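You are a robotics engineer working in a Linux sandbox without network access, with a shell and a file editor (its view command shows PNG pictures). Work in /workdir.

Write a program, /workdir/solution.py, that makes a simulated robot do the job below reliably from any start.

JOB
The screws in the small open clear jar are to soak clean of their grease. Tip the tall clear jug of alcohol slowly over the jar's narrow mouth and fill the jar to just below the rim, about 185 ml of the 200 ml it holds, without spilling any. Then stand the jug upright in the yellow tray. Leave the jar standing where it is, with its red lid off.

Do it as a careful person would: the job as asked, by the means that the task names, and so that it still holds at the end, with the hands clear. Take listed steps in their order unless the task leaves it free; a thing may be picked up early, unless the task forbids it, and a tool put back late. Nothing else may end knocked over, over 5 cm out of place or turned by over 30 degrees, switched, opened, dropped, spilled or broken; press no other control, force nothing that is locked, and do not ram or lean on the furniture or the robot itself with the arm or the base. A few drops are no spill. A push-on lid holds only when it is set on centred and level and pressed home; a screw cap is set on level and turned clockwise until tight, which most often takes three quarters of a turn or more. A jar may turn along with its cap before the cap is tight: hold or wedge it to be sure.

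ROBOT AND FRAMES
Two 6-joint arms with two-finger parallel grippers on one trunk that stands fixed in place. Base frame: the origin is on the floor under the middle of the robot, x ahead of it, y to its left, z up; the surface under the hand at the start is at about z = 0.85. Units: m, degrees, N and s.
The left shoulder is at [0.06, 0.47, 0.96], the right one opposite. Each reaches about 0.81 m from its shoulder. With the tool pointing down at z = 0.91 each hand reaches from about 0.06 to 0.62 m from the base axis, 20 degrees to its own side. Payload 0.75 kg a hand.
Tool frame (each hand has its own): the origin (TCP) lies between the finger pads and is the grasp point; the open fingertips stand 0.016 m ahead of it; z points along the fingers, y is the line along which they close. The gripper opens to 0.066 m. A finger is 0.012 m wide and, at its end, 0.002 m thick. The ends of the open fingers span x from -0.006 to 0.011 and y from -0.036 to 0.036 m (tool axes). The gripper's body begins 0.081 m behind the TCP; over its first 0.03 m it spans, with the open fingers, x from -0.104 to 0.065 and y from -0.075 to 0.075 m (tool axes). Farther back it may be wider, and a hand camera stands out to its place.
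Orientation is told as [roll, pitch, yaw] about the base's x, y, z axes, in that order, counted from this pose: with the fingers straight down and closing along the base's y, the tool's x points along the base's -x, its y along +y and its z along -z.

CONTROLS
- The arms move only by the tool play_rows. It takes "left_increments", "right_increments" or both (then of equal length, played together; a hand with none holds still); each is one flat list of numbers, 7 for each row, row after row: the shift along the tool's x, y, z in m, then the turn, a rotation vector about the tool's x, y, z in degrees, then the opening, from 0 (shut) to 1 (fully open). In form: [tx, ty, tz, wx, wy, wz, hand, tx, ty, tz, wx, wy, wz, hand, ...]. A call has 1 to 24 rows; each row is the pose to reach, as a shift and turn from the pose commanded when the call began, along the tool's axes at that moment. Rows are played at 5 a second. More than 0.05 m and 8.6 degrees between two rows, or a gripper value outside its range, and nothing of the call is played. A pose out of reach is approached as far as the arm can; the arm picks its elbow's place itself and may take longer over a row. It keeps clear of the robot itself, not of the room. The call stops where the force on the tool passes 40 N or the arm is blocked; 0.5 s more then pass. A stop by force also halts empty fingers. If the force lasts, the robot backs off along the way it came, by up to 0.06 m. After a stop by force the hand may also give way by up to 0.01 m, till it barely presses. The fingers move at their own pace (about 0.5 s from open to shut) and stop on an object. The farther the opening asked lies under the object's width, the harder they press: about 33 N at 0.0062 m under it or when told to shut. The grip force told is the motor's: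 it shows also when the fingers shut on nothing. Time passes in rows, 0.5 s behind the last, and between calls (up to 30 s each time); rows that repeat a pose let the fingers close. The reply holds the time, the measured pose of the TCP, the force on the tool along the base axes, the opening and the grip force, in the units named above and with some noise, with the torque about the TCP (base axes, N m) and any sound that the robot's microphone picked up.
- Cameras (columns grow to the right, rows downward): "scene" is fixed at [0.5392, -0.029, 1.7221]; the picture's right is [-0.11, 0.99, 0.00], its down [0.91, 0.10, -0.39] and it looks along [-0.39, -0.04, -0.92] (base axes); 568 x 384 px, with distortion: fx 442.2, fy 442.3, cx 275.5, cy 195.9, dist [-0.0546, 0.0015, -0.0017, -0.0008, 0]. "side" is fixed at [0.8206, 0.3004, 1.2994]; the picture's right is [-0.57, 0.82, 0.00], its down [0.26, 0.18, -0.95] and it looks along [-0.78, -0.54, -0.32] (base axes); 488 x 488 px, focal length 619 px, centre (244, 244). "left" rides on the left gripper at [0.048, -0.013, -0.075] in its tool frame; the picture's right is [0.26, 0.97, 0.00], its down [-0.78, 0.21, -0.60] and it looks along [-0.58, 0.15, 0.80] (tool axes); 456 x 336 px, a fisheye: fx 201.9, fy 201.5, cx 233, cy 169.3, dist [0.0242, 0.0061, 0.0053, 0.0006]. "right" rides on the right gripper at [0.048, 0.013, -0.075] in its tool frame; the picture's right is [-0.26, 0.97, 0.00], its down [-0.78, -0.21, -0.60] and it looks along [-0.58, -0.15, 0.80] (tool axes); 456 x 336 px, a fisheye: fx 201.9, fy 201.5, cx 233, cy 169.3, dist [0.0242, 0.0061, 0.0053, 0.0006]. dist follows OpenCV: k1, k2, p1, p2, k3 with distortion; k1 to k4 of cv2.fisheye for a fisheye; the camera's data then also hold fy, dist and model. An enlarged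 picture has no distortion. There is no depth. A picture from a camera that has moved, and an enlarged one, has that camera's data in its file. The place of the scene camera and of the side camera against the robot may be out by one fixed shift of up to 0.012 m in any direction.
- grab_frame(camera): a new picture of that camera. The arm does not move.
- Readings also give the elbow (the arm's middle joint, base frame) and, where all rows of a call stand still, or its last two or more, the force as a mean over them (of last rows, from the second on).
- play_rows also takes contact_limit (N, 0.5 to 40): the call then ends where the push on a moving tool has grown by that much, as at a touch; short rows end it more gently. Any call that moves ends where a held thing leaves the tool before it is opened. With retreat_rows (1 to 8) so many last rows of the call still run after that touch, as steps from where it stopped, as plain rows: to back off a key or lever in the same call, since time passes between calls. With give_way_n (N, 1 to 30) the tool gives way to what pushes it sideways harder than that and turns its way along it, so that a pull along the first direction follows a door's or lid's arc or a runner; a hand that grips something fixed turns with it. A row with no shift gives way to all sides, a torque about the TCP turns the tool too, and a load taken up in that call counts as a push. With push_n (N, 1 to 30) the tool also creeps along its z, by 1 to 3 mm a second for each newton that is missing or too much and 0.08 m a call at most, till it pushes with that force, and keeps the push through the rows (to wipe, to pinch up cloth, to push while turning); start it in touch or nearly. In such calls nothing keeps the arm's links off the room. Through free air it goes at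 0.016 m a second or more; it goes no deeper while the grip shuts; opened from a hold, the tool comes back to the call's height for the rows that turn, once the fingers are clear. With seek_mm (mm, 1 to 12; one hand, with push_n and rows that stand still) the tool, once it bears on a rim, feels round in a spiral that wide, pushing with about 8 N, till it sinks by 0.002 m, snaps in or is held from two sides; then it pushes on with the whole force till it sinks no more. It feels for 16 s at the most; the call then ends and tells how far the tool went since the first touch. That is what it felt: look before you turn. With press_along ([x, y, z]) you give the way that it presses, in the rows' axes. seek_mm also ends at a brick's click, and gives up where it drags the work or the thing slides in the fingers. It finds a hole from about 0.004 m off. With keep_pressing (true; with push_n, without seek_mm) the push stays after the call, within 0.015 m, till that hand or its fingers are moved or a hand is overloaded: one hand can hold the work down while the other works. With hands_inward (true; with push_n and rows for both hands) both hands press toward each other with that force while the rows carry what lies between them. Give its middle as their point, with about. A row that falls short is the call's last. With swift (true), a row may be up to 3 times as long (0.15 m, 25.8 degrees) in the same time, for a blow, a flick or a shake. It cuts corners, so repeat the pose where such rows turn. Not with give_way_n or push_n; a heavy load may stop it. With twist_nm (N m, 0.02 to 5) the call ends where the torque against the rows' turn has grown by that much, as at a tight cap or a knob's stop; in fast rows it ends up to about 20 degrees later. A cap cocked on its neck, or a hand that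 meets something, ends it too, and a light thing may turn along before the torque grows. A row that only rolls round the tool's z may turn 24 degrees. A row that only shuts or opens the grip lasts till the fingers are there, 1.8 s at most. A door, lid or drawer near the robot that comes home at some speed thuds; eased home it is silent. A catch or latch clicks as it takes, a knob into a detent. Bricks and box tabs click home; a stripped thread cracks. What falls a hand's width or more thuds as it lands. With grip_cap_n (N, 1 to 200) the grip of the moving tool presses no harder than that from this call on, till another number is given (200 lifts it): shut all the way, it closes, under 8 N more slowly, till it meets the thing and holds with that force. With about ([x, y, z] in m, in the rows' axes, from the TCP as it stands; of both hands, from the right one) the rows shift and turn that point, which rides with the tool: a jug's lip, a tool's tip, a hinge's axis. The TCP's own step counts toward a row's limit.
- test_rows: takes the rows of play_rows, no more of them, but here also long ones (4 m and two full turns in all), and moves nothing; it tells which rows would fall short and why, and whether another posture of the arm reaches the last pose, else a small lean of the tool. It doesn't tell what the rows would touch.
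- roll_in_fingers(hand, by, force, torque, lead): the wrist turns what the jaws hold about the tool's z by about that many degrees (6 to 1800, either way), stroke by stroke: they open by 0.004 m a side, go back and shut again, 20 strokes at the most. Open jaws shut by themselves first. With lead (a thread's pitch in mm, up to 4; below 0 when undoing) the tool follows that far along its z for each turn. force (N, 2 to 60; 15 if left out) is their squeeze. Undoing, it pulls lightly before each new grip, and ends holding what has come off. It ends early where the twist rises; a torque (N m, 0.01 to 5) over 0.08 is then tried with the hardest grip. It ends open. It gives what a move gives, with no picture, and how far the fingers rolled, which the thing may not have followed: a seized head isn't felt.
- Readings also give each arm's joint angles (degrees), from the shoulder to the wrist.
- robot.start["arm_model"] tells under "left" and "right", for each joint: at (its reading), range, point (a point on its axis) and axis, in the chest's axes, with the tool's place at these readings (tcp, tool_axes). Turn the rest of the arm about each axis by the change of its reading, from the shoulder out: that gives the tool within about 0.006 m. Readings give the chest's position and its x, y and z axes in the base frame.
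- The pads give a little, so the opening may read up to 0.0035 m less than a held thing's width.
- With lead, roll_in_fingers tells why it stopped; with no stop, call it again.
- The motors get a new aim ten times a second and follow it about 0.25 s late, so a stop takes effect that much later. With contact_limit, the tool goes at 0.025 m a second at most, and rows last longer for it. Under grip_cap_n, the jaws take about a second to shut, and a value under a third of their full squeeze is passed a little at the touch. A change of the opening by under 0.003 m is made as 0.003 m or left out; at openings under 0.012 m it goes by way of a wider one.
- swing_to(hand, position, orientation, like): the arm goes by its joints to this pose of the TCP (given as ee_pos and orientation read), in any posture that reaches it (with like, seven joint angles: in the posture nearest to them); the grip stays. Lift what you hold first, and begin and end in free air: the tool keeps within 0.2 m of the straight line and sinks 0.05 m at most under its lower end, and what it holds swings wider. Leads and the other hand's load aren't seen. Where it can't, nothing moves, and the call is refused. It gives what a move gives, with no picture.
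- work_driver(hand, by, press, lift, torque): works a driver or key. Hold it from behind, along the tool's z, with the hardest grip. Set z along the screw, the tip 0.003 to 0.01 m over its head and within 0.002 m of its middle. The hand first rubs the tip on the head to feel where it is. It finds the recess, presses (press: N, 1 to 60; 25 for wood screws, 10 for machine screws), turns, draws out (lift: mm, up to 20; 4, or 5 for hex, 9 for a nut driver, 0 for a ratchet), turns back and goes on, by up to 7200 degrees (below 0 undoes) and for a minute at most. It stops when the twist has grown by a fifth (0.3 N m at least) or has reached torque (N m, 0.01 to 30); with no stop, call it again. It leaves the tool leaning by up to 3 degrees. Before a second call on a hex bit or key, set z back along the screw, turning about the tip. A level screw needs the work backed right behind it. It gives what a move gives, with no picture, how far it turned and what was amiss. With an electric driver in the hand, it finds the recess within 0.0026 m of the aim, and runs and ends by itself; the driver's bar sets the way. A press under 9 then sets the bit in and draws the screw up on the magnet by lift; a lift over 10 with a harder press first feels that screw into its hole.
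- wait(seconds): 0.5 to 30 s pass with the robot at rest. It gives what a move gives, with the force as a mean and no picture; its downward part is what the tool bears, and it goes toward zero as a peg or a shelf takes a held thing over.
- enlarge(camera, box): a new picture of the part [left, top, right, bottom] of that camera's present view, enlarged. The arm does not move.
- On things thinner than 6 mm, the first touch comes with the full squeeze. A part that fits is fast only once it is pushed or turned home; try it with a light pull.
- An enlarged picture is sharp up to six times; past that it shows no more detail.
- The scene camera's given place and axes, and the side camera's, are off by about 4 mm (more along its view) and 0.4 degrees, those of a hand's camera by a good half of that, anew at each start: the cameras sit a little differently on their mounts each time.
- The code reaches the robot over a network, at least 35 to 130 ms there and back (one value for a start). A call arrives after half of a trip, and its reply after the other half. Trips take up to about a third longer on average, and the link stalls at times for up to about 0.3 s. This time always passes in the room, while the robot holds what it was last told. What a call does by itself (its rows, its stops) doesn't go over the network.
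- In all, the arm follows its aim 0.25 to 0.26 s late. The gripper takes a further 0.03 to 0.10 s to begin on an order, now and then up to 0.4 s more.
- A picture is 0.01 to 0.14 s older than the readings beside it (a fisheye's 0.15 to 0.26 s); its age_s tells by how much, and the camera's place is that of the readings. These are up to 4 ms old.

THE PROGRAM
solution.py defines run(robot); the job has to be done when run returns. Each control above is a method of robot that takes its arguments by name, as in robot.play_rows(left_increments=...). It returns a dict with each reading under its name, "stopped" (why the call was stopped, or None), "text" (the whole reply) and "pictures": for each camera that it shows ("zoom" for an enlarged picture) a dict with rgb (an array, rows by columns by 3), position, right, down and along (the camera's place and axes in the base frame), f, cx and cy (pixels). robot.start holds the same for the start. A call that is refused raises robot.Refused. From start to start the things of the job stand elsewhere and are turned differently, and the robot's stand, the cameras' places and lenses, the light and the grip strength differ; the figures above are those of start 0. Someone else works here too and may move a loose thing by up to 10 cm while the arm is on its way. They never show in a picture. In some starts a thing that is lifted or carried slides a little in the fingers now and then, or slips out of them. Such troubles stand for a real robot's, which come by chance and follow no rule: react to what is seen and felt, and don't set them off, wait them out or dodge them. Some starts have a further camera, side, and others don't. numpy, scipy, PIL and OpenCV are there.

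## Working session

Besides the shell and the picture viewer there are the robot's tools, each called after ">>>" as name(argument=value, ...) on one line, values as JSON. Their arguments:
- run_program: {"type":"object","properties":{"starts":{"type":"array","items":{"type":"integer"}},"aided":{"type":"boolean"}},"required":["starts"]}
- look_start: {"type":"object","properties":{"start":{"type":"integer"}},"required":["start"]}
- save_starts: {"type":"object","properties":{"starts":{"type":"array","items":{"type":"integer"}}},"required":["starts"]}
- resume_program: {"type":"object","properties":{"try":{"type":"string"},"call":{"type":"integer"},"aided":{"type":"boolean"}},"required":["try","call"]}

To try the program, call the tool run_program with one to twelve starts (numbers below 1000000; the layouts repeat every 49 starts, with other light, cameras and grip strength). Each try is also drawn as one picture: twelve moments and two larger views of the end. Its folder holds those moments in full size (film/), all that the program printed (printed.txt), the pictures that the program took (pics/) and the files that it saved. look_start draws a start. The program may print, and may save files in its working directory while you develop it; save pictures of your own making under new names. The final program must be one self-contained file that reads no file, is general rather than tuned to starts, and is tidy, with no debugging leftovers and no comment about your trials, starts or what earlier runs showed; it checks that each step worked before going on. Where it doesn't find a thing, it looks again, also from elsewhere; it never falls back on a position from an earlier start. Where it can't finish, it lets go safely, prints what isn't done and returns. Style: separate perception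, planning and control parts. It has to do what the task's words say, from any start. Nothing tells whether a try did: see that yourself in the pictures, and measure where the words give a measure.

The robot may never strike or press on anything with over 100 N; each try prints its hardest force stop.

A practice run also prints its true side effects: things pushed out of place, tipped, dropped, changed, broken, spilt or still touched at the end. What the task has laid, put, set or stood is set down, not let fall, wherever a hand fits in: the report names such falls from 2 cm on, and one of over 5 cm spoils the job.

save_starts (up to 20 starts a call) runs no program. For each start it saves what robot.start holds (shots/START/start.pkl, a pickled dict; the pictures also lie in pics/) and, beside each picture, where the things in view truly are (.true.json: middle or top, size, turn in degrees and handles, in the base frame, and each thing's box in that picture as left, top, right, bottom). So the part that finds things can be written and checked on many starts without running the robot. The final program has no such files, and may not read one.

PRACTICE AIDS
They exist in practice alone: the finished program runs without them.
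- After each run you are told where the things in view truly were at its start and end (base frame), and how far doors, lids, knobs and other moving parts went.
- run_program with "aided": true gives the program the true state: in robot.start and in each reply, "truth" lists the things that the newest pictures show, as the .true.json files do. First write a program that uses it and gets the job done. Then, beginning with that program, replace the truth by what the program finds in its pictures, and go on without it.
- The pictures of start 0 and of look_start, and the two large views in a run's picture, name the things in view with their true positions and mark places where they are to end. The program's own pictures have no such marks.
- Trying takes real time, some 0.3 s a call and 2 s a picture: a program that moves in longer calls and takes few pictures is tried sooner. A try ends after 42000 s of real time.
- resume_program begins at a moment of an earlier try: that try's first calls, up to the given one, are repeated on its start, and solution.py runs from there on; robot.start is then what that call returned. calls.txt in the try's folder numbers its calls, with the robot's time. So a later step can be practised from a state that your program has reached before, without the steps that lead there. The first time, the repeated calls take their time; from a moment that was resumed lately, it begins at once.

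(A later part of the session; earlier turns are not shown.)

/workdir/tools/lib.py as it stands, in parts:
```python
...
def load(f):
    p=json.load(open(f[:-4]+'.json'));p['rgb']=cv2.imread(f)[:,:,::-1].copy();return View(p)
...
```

View /workdir/my/a.png

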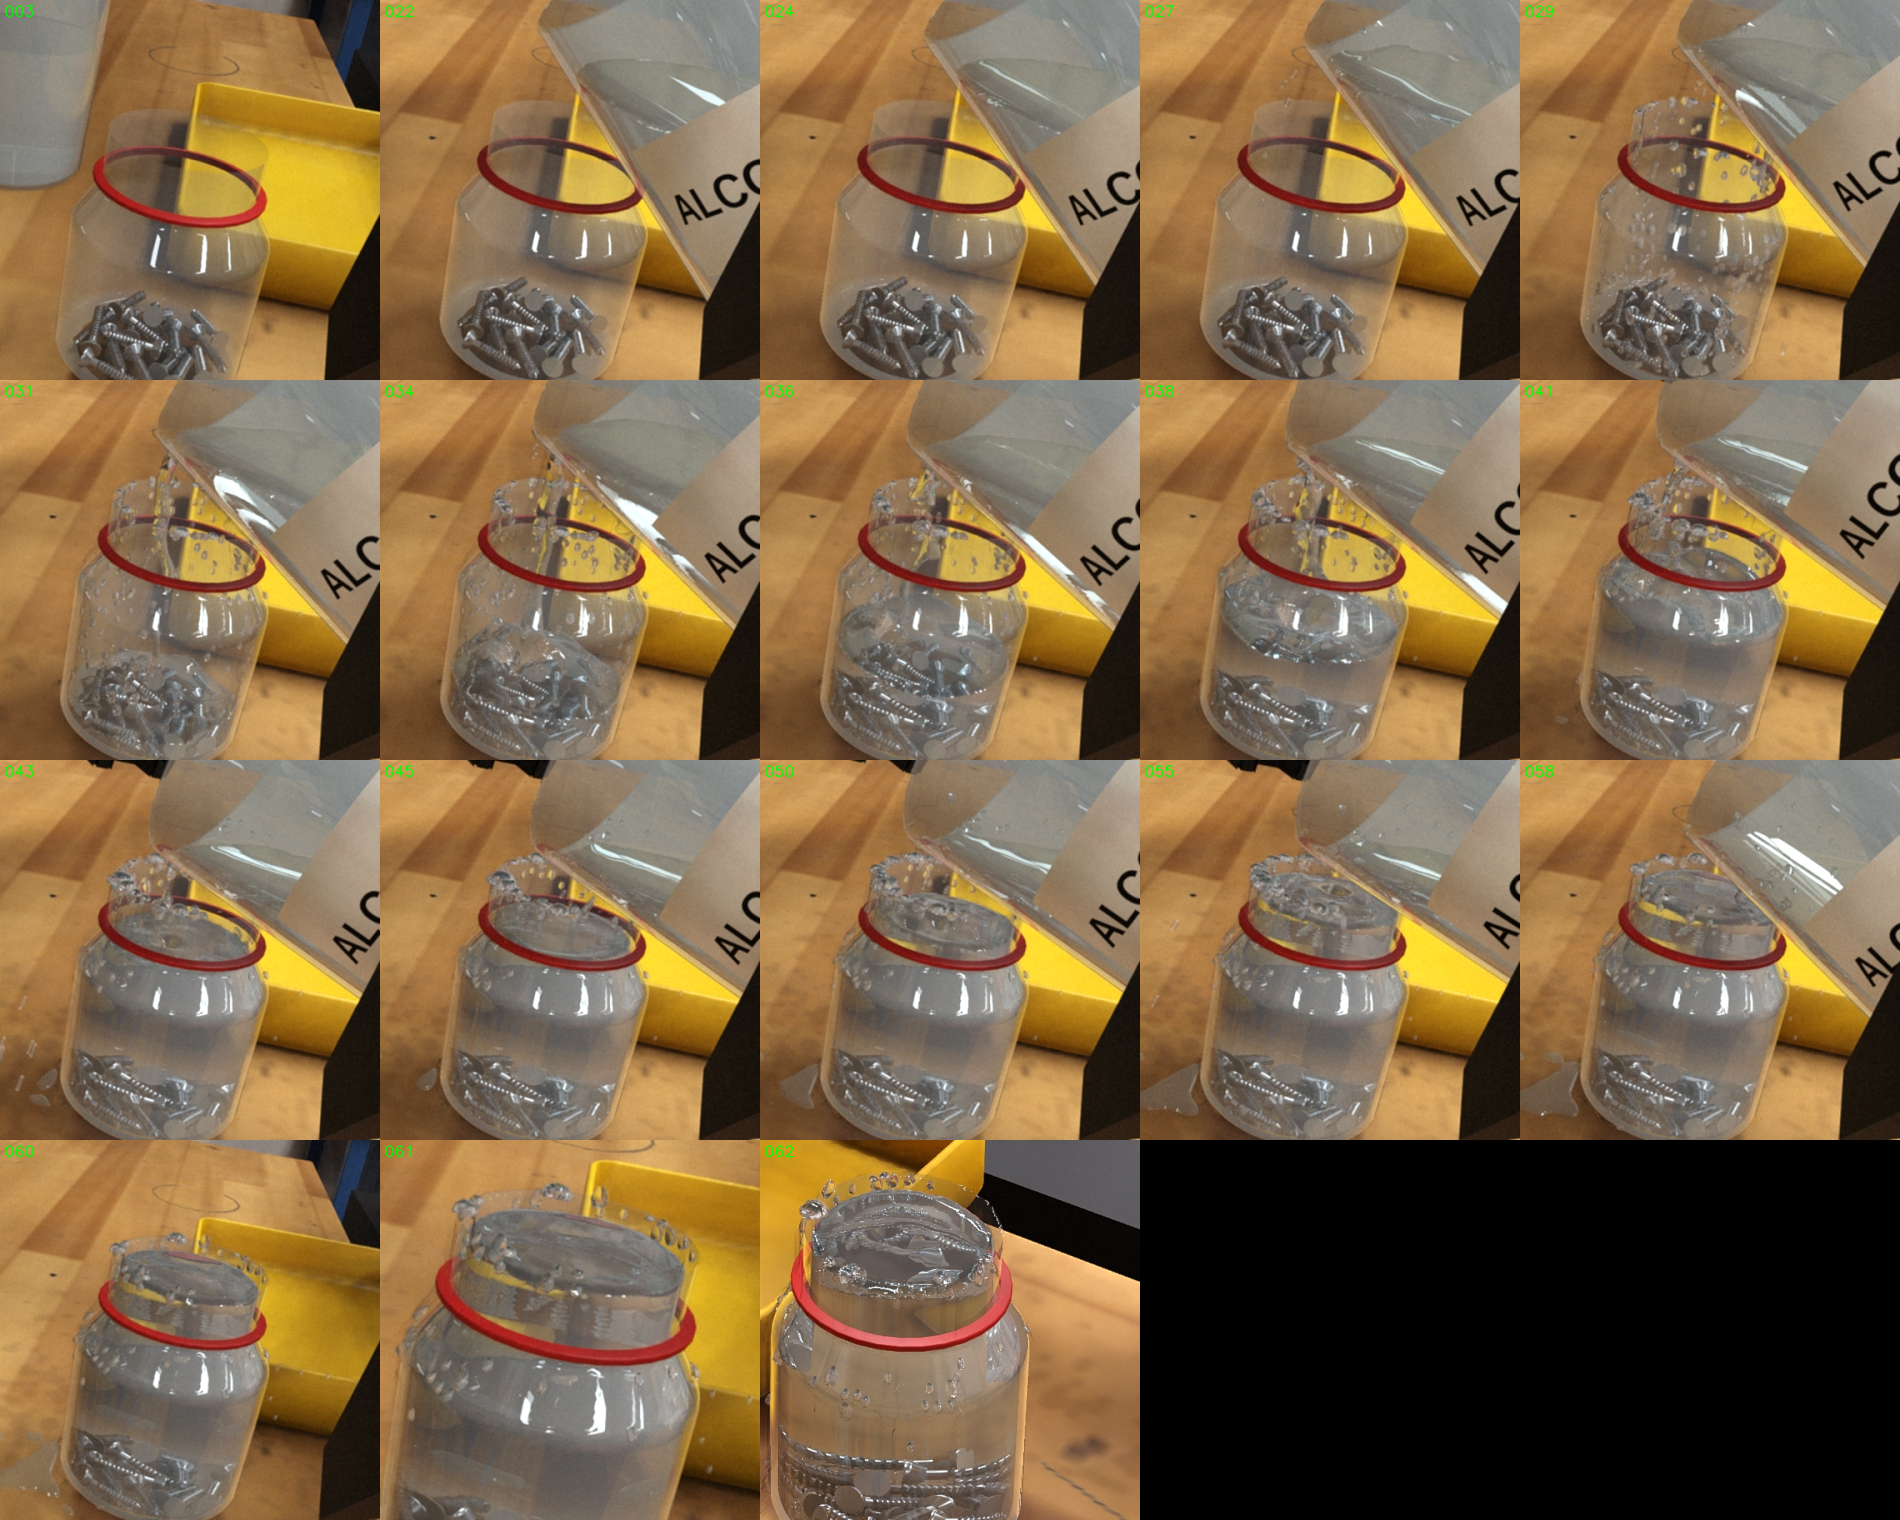

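```bash
cd /workdir && cut -c1-130 runs/007_start9/printed.txt; python - <<'E'
import glob,json,collections
D=collections.defaultdict(list)
for s in range(39):
    T={}
    for g in glob.glob(f'shots/{s}/pics/*.true.json'):
        for t in json.load(open(g))['things']:
            if 'centre' in t and 'size' in t: T[t['name']]=t
    for n,t in T.items(): D[n].append((*t['centre'][:2],t['centre'][2]+t['size'][2]/2))
import numpy as np
for n,v in D.items():
    v=np.array(v);print(n,len(v),v.min(0),v.max(0))
E
```

```text
/workdir/runs/007_start9
== lean 30 depth 0.022 jug [-4.6 -2.3  0.5] [ 0.0136 -0.0455  0.9989] q 0.67 V0 264 0.51
open   centre [ 6.   0.6 -0.2] axis [-0.1  0.2] q 0.51 gap 0.046 true tilt 0 F [1.4 2.  7.7]
shut   centre [-1.8 -6.3  2.8] axis [-3.6 -1.2] q 0.53 gap 0.0065 true tilt 4 F [-1.9 -0.5  4.7]
lift   centre [  4.    3.3 -14.4] axis [1.7 0.8] q 0.39 gap 0.0042 true tilt 1 F [  0.9   0.5 -15. ]
0      centre [  2.3   1.9 -21. ] axis [ 0.1 -1.2] q 0.59 gap 0.0042 true tilt 3 F [  4.    0.5 -13. ]
22     centre [  2.2   1.2 -20.9] axis [ 0.1 -1.2] q 0.57 gap 0.0042 true tilt 22 F [-12.9  -0.5 -10.2]
34     centre [  1.9   1.2 -20.4] axis [ 0.1 -1.3] q 0.55 gap 0.0042 true tilt 34 F [-13.6   1.3  -7.4]
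44     centre [  1.3   1.6 -20.4] axis [ 0.  -1.3] q 0.54 gap 0.0042 true tilt 44 F [-13.    3.7  -6.1]
back   centre [  2.4   1.5 -21. ] axis [-0.1 -1.3] q 0.58 gap 0.0042 true tilt 1 F [ 1.2 -0.5  1.5]
down stopped in row 4 (right hand): the force on the tool changed by as much as was asked; the commanded pose now lies on the row'
down   centre [  2.2   1.8 -21.2] axis [-0.1 -1.3] q 0.58 gap 0.0042 true tilt 1 F [ 0.5  0.2 -3.9]
{'name': 'alcohol jug', 'centre': [0.421, -0.323, 0.91], 'size': [0.084, 0.082, 0.12], 'yaw': 30.0, 'tilt': 0, 'foot_top_z': [0.85
== lean 15 depth 0.022 jug [-5.5  0.9  1.5] [ 0.0283 -0.0524  0.9982] q 0.69 V0 266 0.38
open   centre [ 4.7  0.3 -0.5] axis [-0.2 -0.6] q 0.62 gap 0.0463 true tilt 0 F [1.4 2.1 7.3]
shut   centre [-0.8 -1.6  1.8] axis [-1.9 -0.9] q 0.56 gap 0.0039 true tilt 2 F [ 2.4 -0.3  8.6]
lift   centre [-0.  -3.6  0.6] axis [ 0.1 -1.7] q 0.57 gap 0.0036 true tilt 0 F [  1.8   0.  -13.3]
0      centre [ 0.2 -3.4  0.8] axis [ 0.2 -1.8] q 0.57 gap 0.0036 true tilt 0 F [  0.8   1.1 -13.4]
22     centre [-0.1 -3.6  0.9] axis [ 0.2 -2. ] q 0.56 gap 0.0036 true tilt 22 F [-10.7  -1.1  -5.4]
34     centre [-0.4 -3.7  1. ] axis [ 0.3 -1.8] q 0.55 gap 0.0036 true tilt 34 F [-15.1   1.5  -8.5]
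44     centre [-1.2 -3.6  1.2] axis [ 0.2 -1.9] q 0.55 gap 0.0036 true tilt 44 F [-14.6   2.2  -7.1]
back   centre [ 0.1 -3.6  0.4] axis [-0.  -1.9] q 0.58 gap 0.0036 true tilt 1 F [-2.3 -1.5  1.7]
down stopped in row 4 (right hand): the force on the tool changed by as much as was asked; the commanded pose now lies on the row'
down   centre [ 0.  -3.3  0.7] axis [ 0.1 -1.8] q 0.58 gap 0.0036 true tilt 1 F [ 1.1  1.6 -3.3]
{'name': 'alcohol jug', 'centre': [0.405, -0.327, 0.91], 'size': [0.084, 0.082, 0.12], 'yaw': 32.0, 'tilt': 0, 'foot_top_z': [0.85
== lean 0 depth 0.01 jug [-6.2  2.9  3.9] [ 0.0334 -0.0584  0.9977] q 0.69 V0 256 0.43
open   centre [ 3.9  1.3 -2.2] axis [ 0.2 -0.7] q 0.63 gap 0.0468 true tilt 0 F [1.4 1.1 7.6]
shut   centre [ 0.1 -3.9 -0.4] axis [-1.2  0.2] q 0.54 gap 0.0026 true tilt 2 F [2.6 0.6 9.3]
lift   centre [  1.4  -3.4 -25.2] axis [ 9.3 -3.6] q 0.50 gap 0.0026 true tilt 9 F [ -0.6   0.2 -13.4]
0      centre [ -1.8  -4.7 -18.9] axis [12.3 -5.1] q 0.16 gap 0.0 true tilt 88 F [5.  4.1 4.5]
22     centre [ -5.5   5.9 -30.7] axis [21.4 -3.4] q 0.22 gap 0.0 true tilt 88 F [-12.2  -3.   -6.8]
34     centre [-15.6  20.1 -37.6] axis [25.5  1.6] q 0.22 gap 0.0 true tilt 88 F [-16.2  -2.4  -8.8]
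44     centre [-23.5  23.9 -48.1] axis [29.4 -0.2] q 0.20 gap 0.0 true tilt 88 F [-18.   -0.5  -8. ]
back   centre [-13.3  20.4 -53.1] axis [24.3  7.4] q 0.21 gap 0.0 true tilt 88 F [-14.3 -12.5  -6.1]
down stopped in row 3 (right hand): the force on the tool changed by as much as was asked; the commanded pose now lies on the row'
down   centre [-12.2  19.7 -54.9] axis [24.7  7.1] q 0.22 gap 0.0 true tilt 88 F [-6.4 -5.3 -4.8]
{'name': 'alcohol jug', 'centre': [0.426, -0.298, 0.89], 'size': [0.084, 0.082, 0.12], 'yaw': 79.0, 'tilt': 88, 'foot_top_z': [0.8
== lean 0 depth 0.022 jug [-8.6 -4.4 13.8] [ 0.0525 -0.1407  0.9887] q 0.30 V0 395 -0.00
open   centre [ 8.6 -4.8 -8. ] axis [8.7 0.5] q 0.31 gap 0.046 true tilt 88 F [6.8 4.1 5.6]
shut   centre [  8.6  -9.1 -10.9] axis [16.   9.7] q 0.22 gap 0.0 true tilt 88 F [-1.4  0.   0.5]
lift   centre [  6.4 -19.6 -11.4] axis [9.9 5.4] q 0.22 gap 0.0 true tilt 88 F [  0.3  -0.2 -10.6]
0      centre [  7.  -37.8 -29.3] axis [27.4 -1.3] q 0.31 gap 0.0 true tilt 88 F [14.2  7.4  1.8]
22     centre [ -0.4 -34.9 -48.9] axis [34.6 -3.3] q 0.24 gap 0.0 true tilt 88 F [14.1  7.4  4.1]
34     centre [ -3.2 -35.4 -50.8] axis [36.7 -2. ] q 0.31 gap 0.0 true tilt 88 F [  0.7   0.4 -10.5]
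44     centre [ -2.8 -35.7 -50.8] axis [38.3  1.7] q 0.28 gap 0.0 true tilt 88 F [1.4 2.  5.1]
back   centre [-18.  -41.4 -63.1] axis [44.4 -6.5] q 0.34 gap 0.0 true tilt 88 F [ -6.9 -10.8  -3.4]
down stopped in row 3 (right hand): the force on the tool changed by as much as was asked; the commanded pose now lies on the row'
down   centre [-19.2 -42.  -63.6] axis [44.7 -6.8] q 0.33 gap 0.0 true tilt 88 F [5.7 6.4 3.2]
{'name': 'alcohol jug', 'centre': [0.426, -0.298, 0.89], 'size': [0.084, 0.082, 0.12], 'yaw': 79.0, 'tilt': 88, 'foot_top_z': [0.8
alcohol jug 39 [ 0.3   -0.387  0.97 ] [0.495 0.14  0.97 ]
screw jar 39 [ 0.347  -0.137   0.9325] [0.549  0.257  0.9325]
kitting tray 39 [ 0.273 -0.263  0.88 ] [0.407 0.122 0.88 ]
lid 39 [0.35   0.15   0.8645] [0.4    0.5    0.8645]
test cube 24 [ 0.55 -0.07  0.88] [0.63 0.28 0.88]
power bank 36 [ 0.55 -0.37  0.87] [ 0.61 -0.02  0.87]
wheel hub 25 [0.56  0.225 0.872] [0.63  0.41  0.872]
cable lug 15 [0.55  0.555 0.862] [0.612 0.68  0.862]
```

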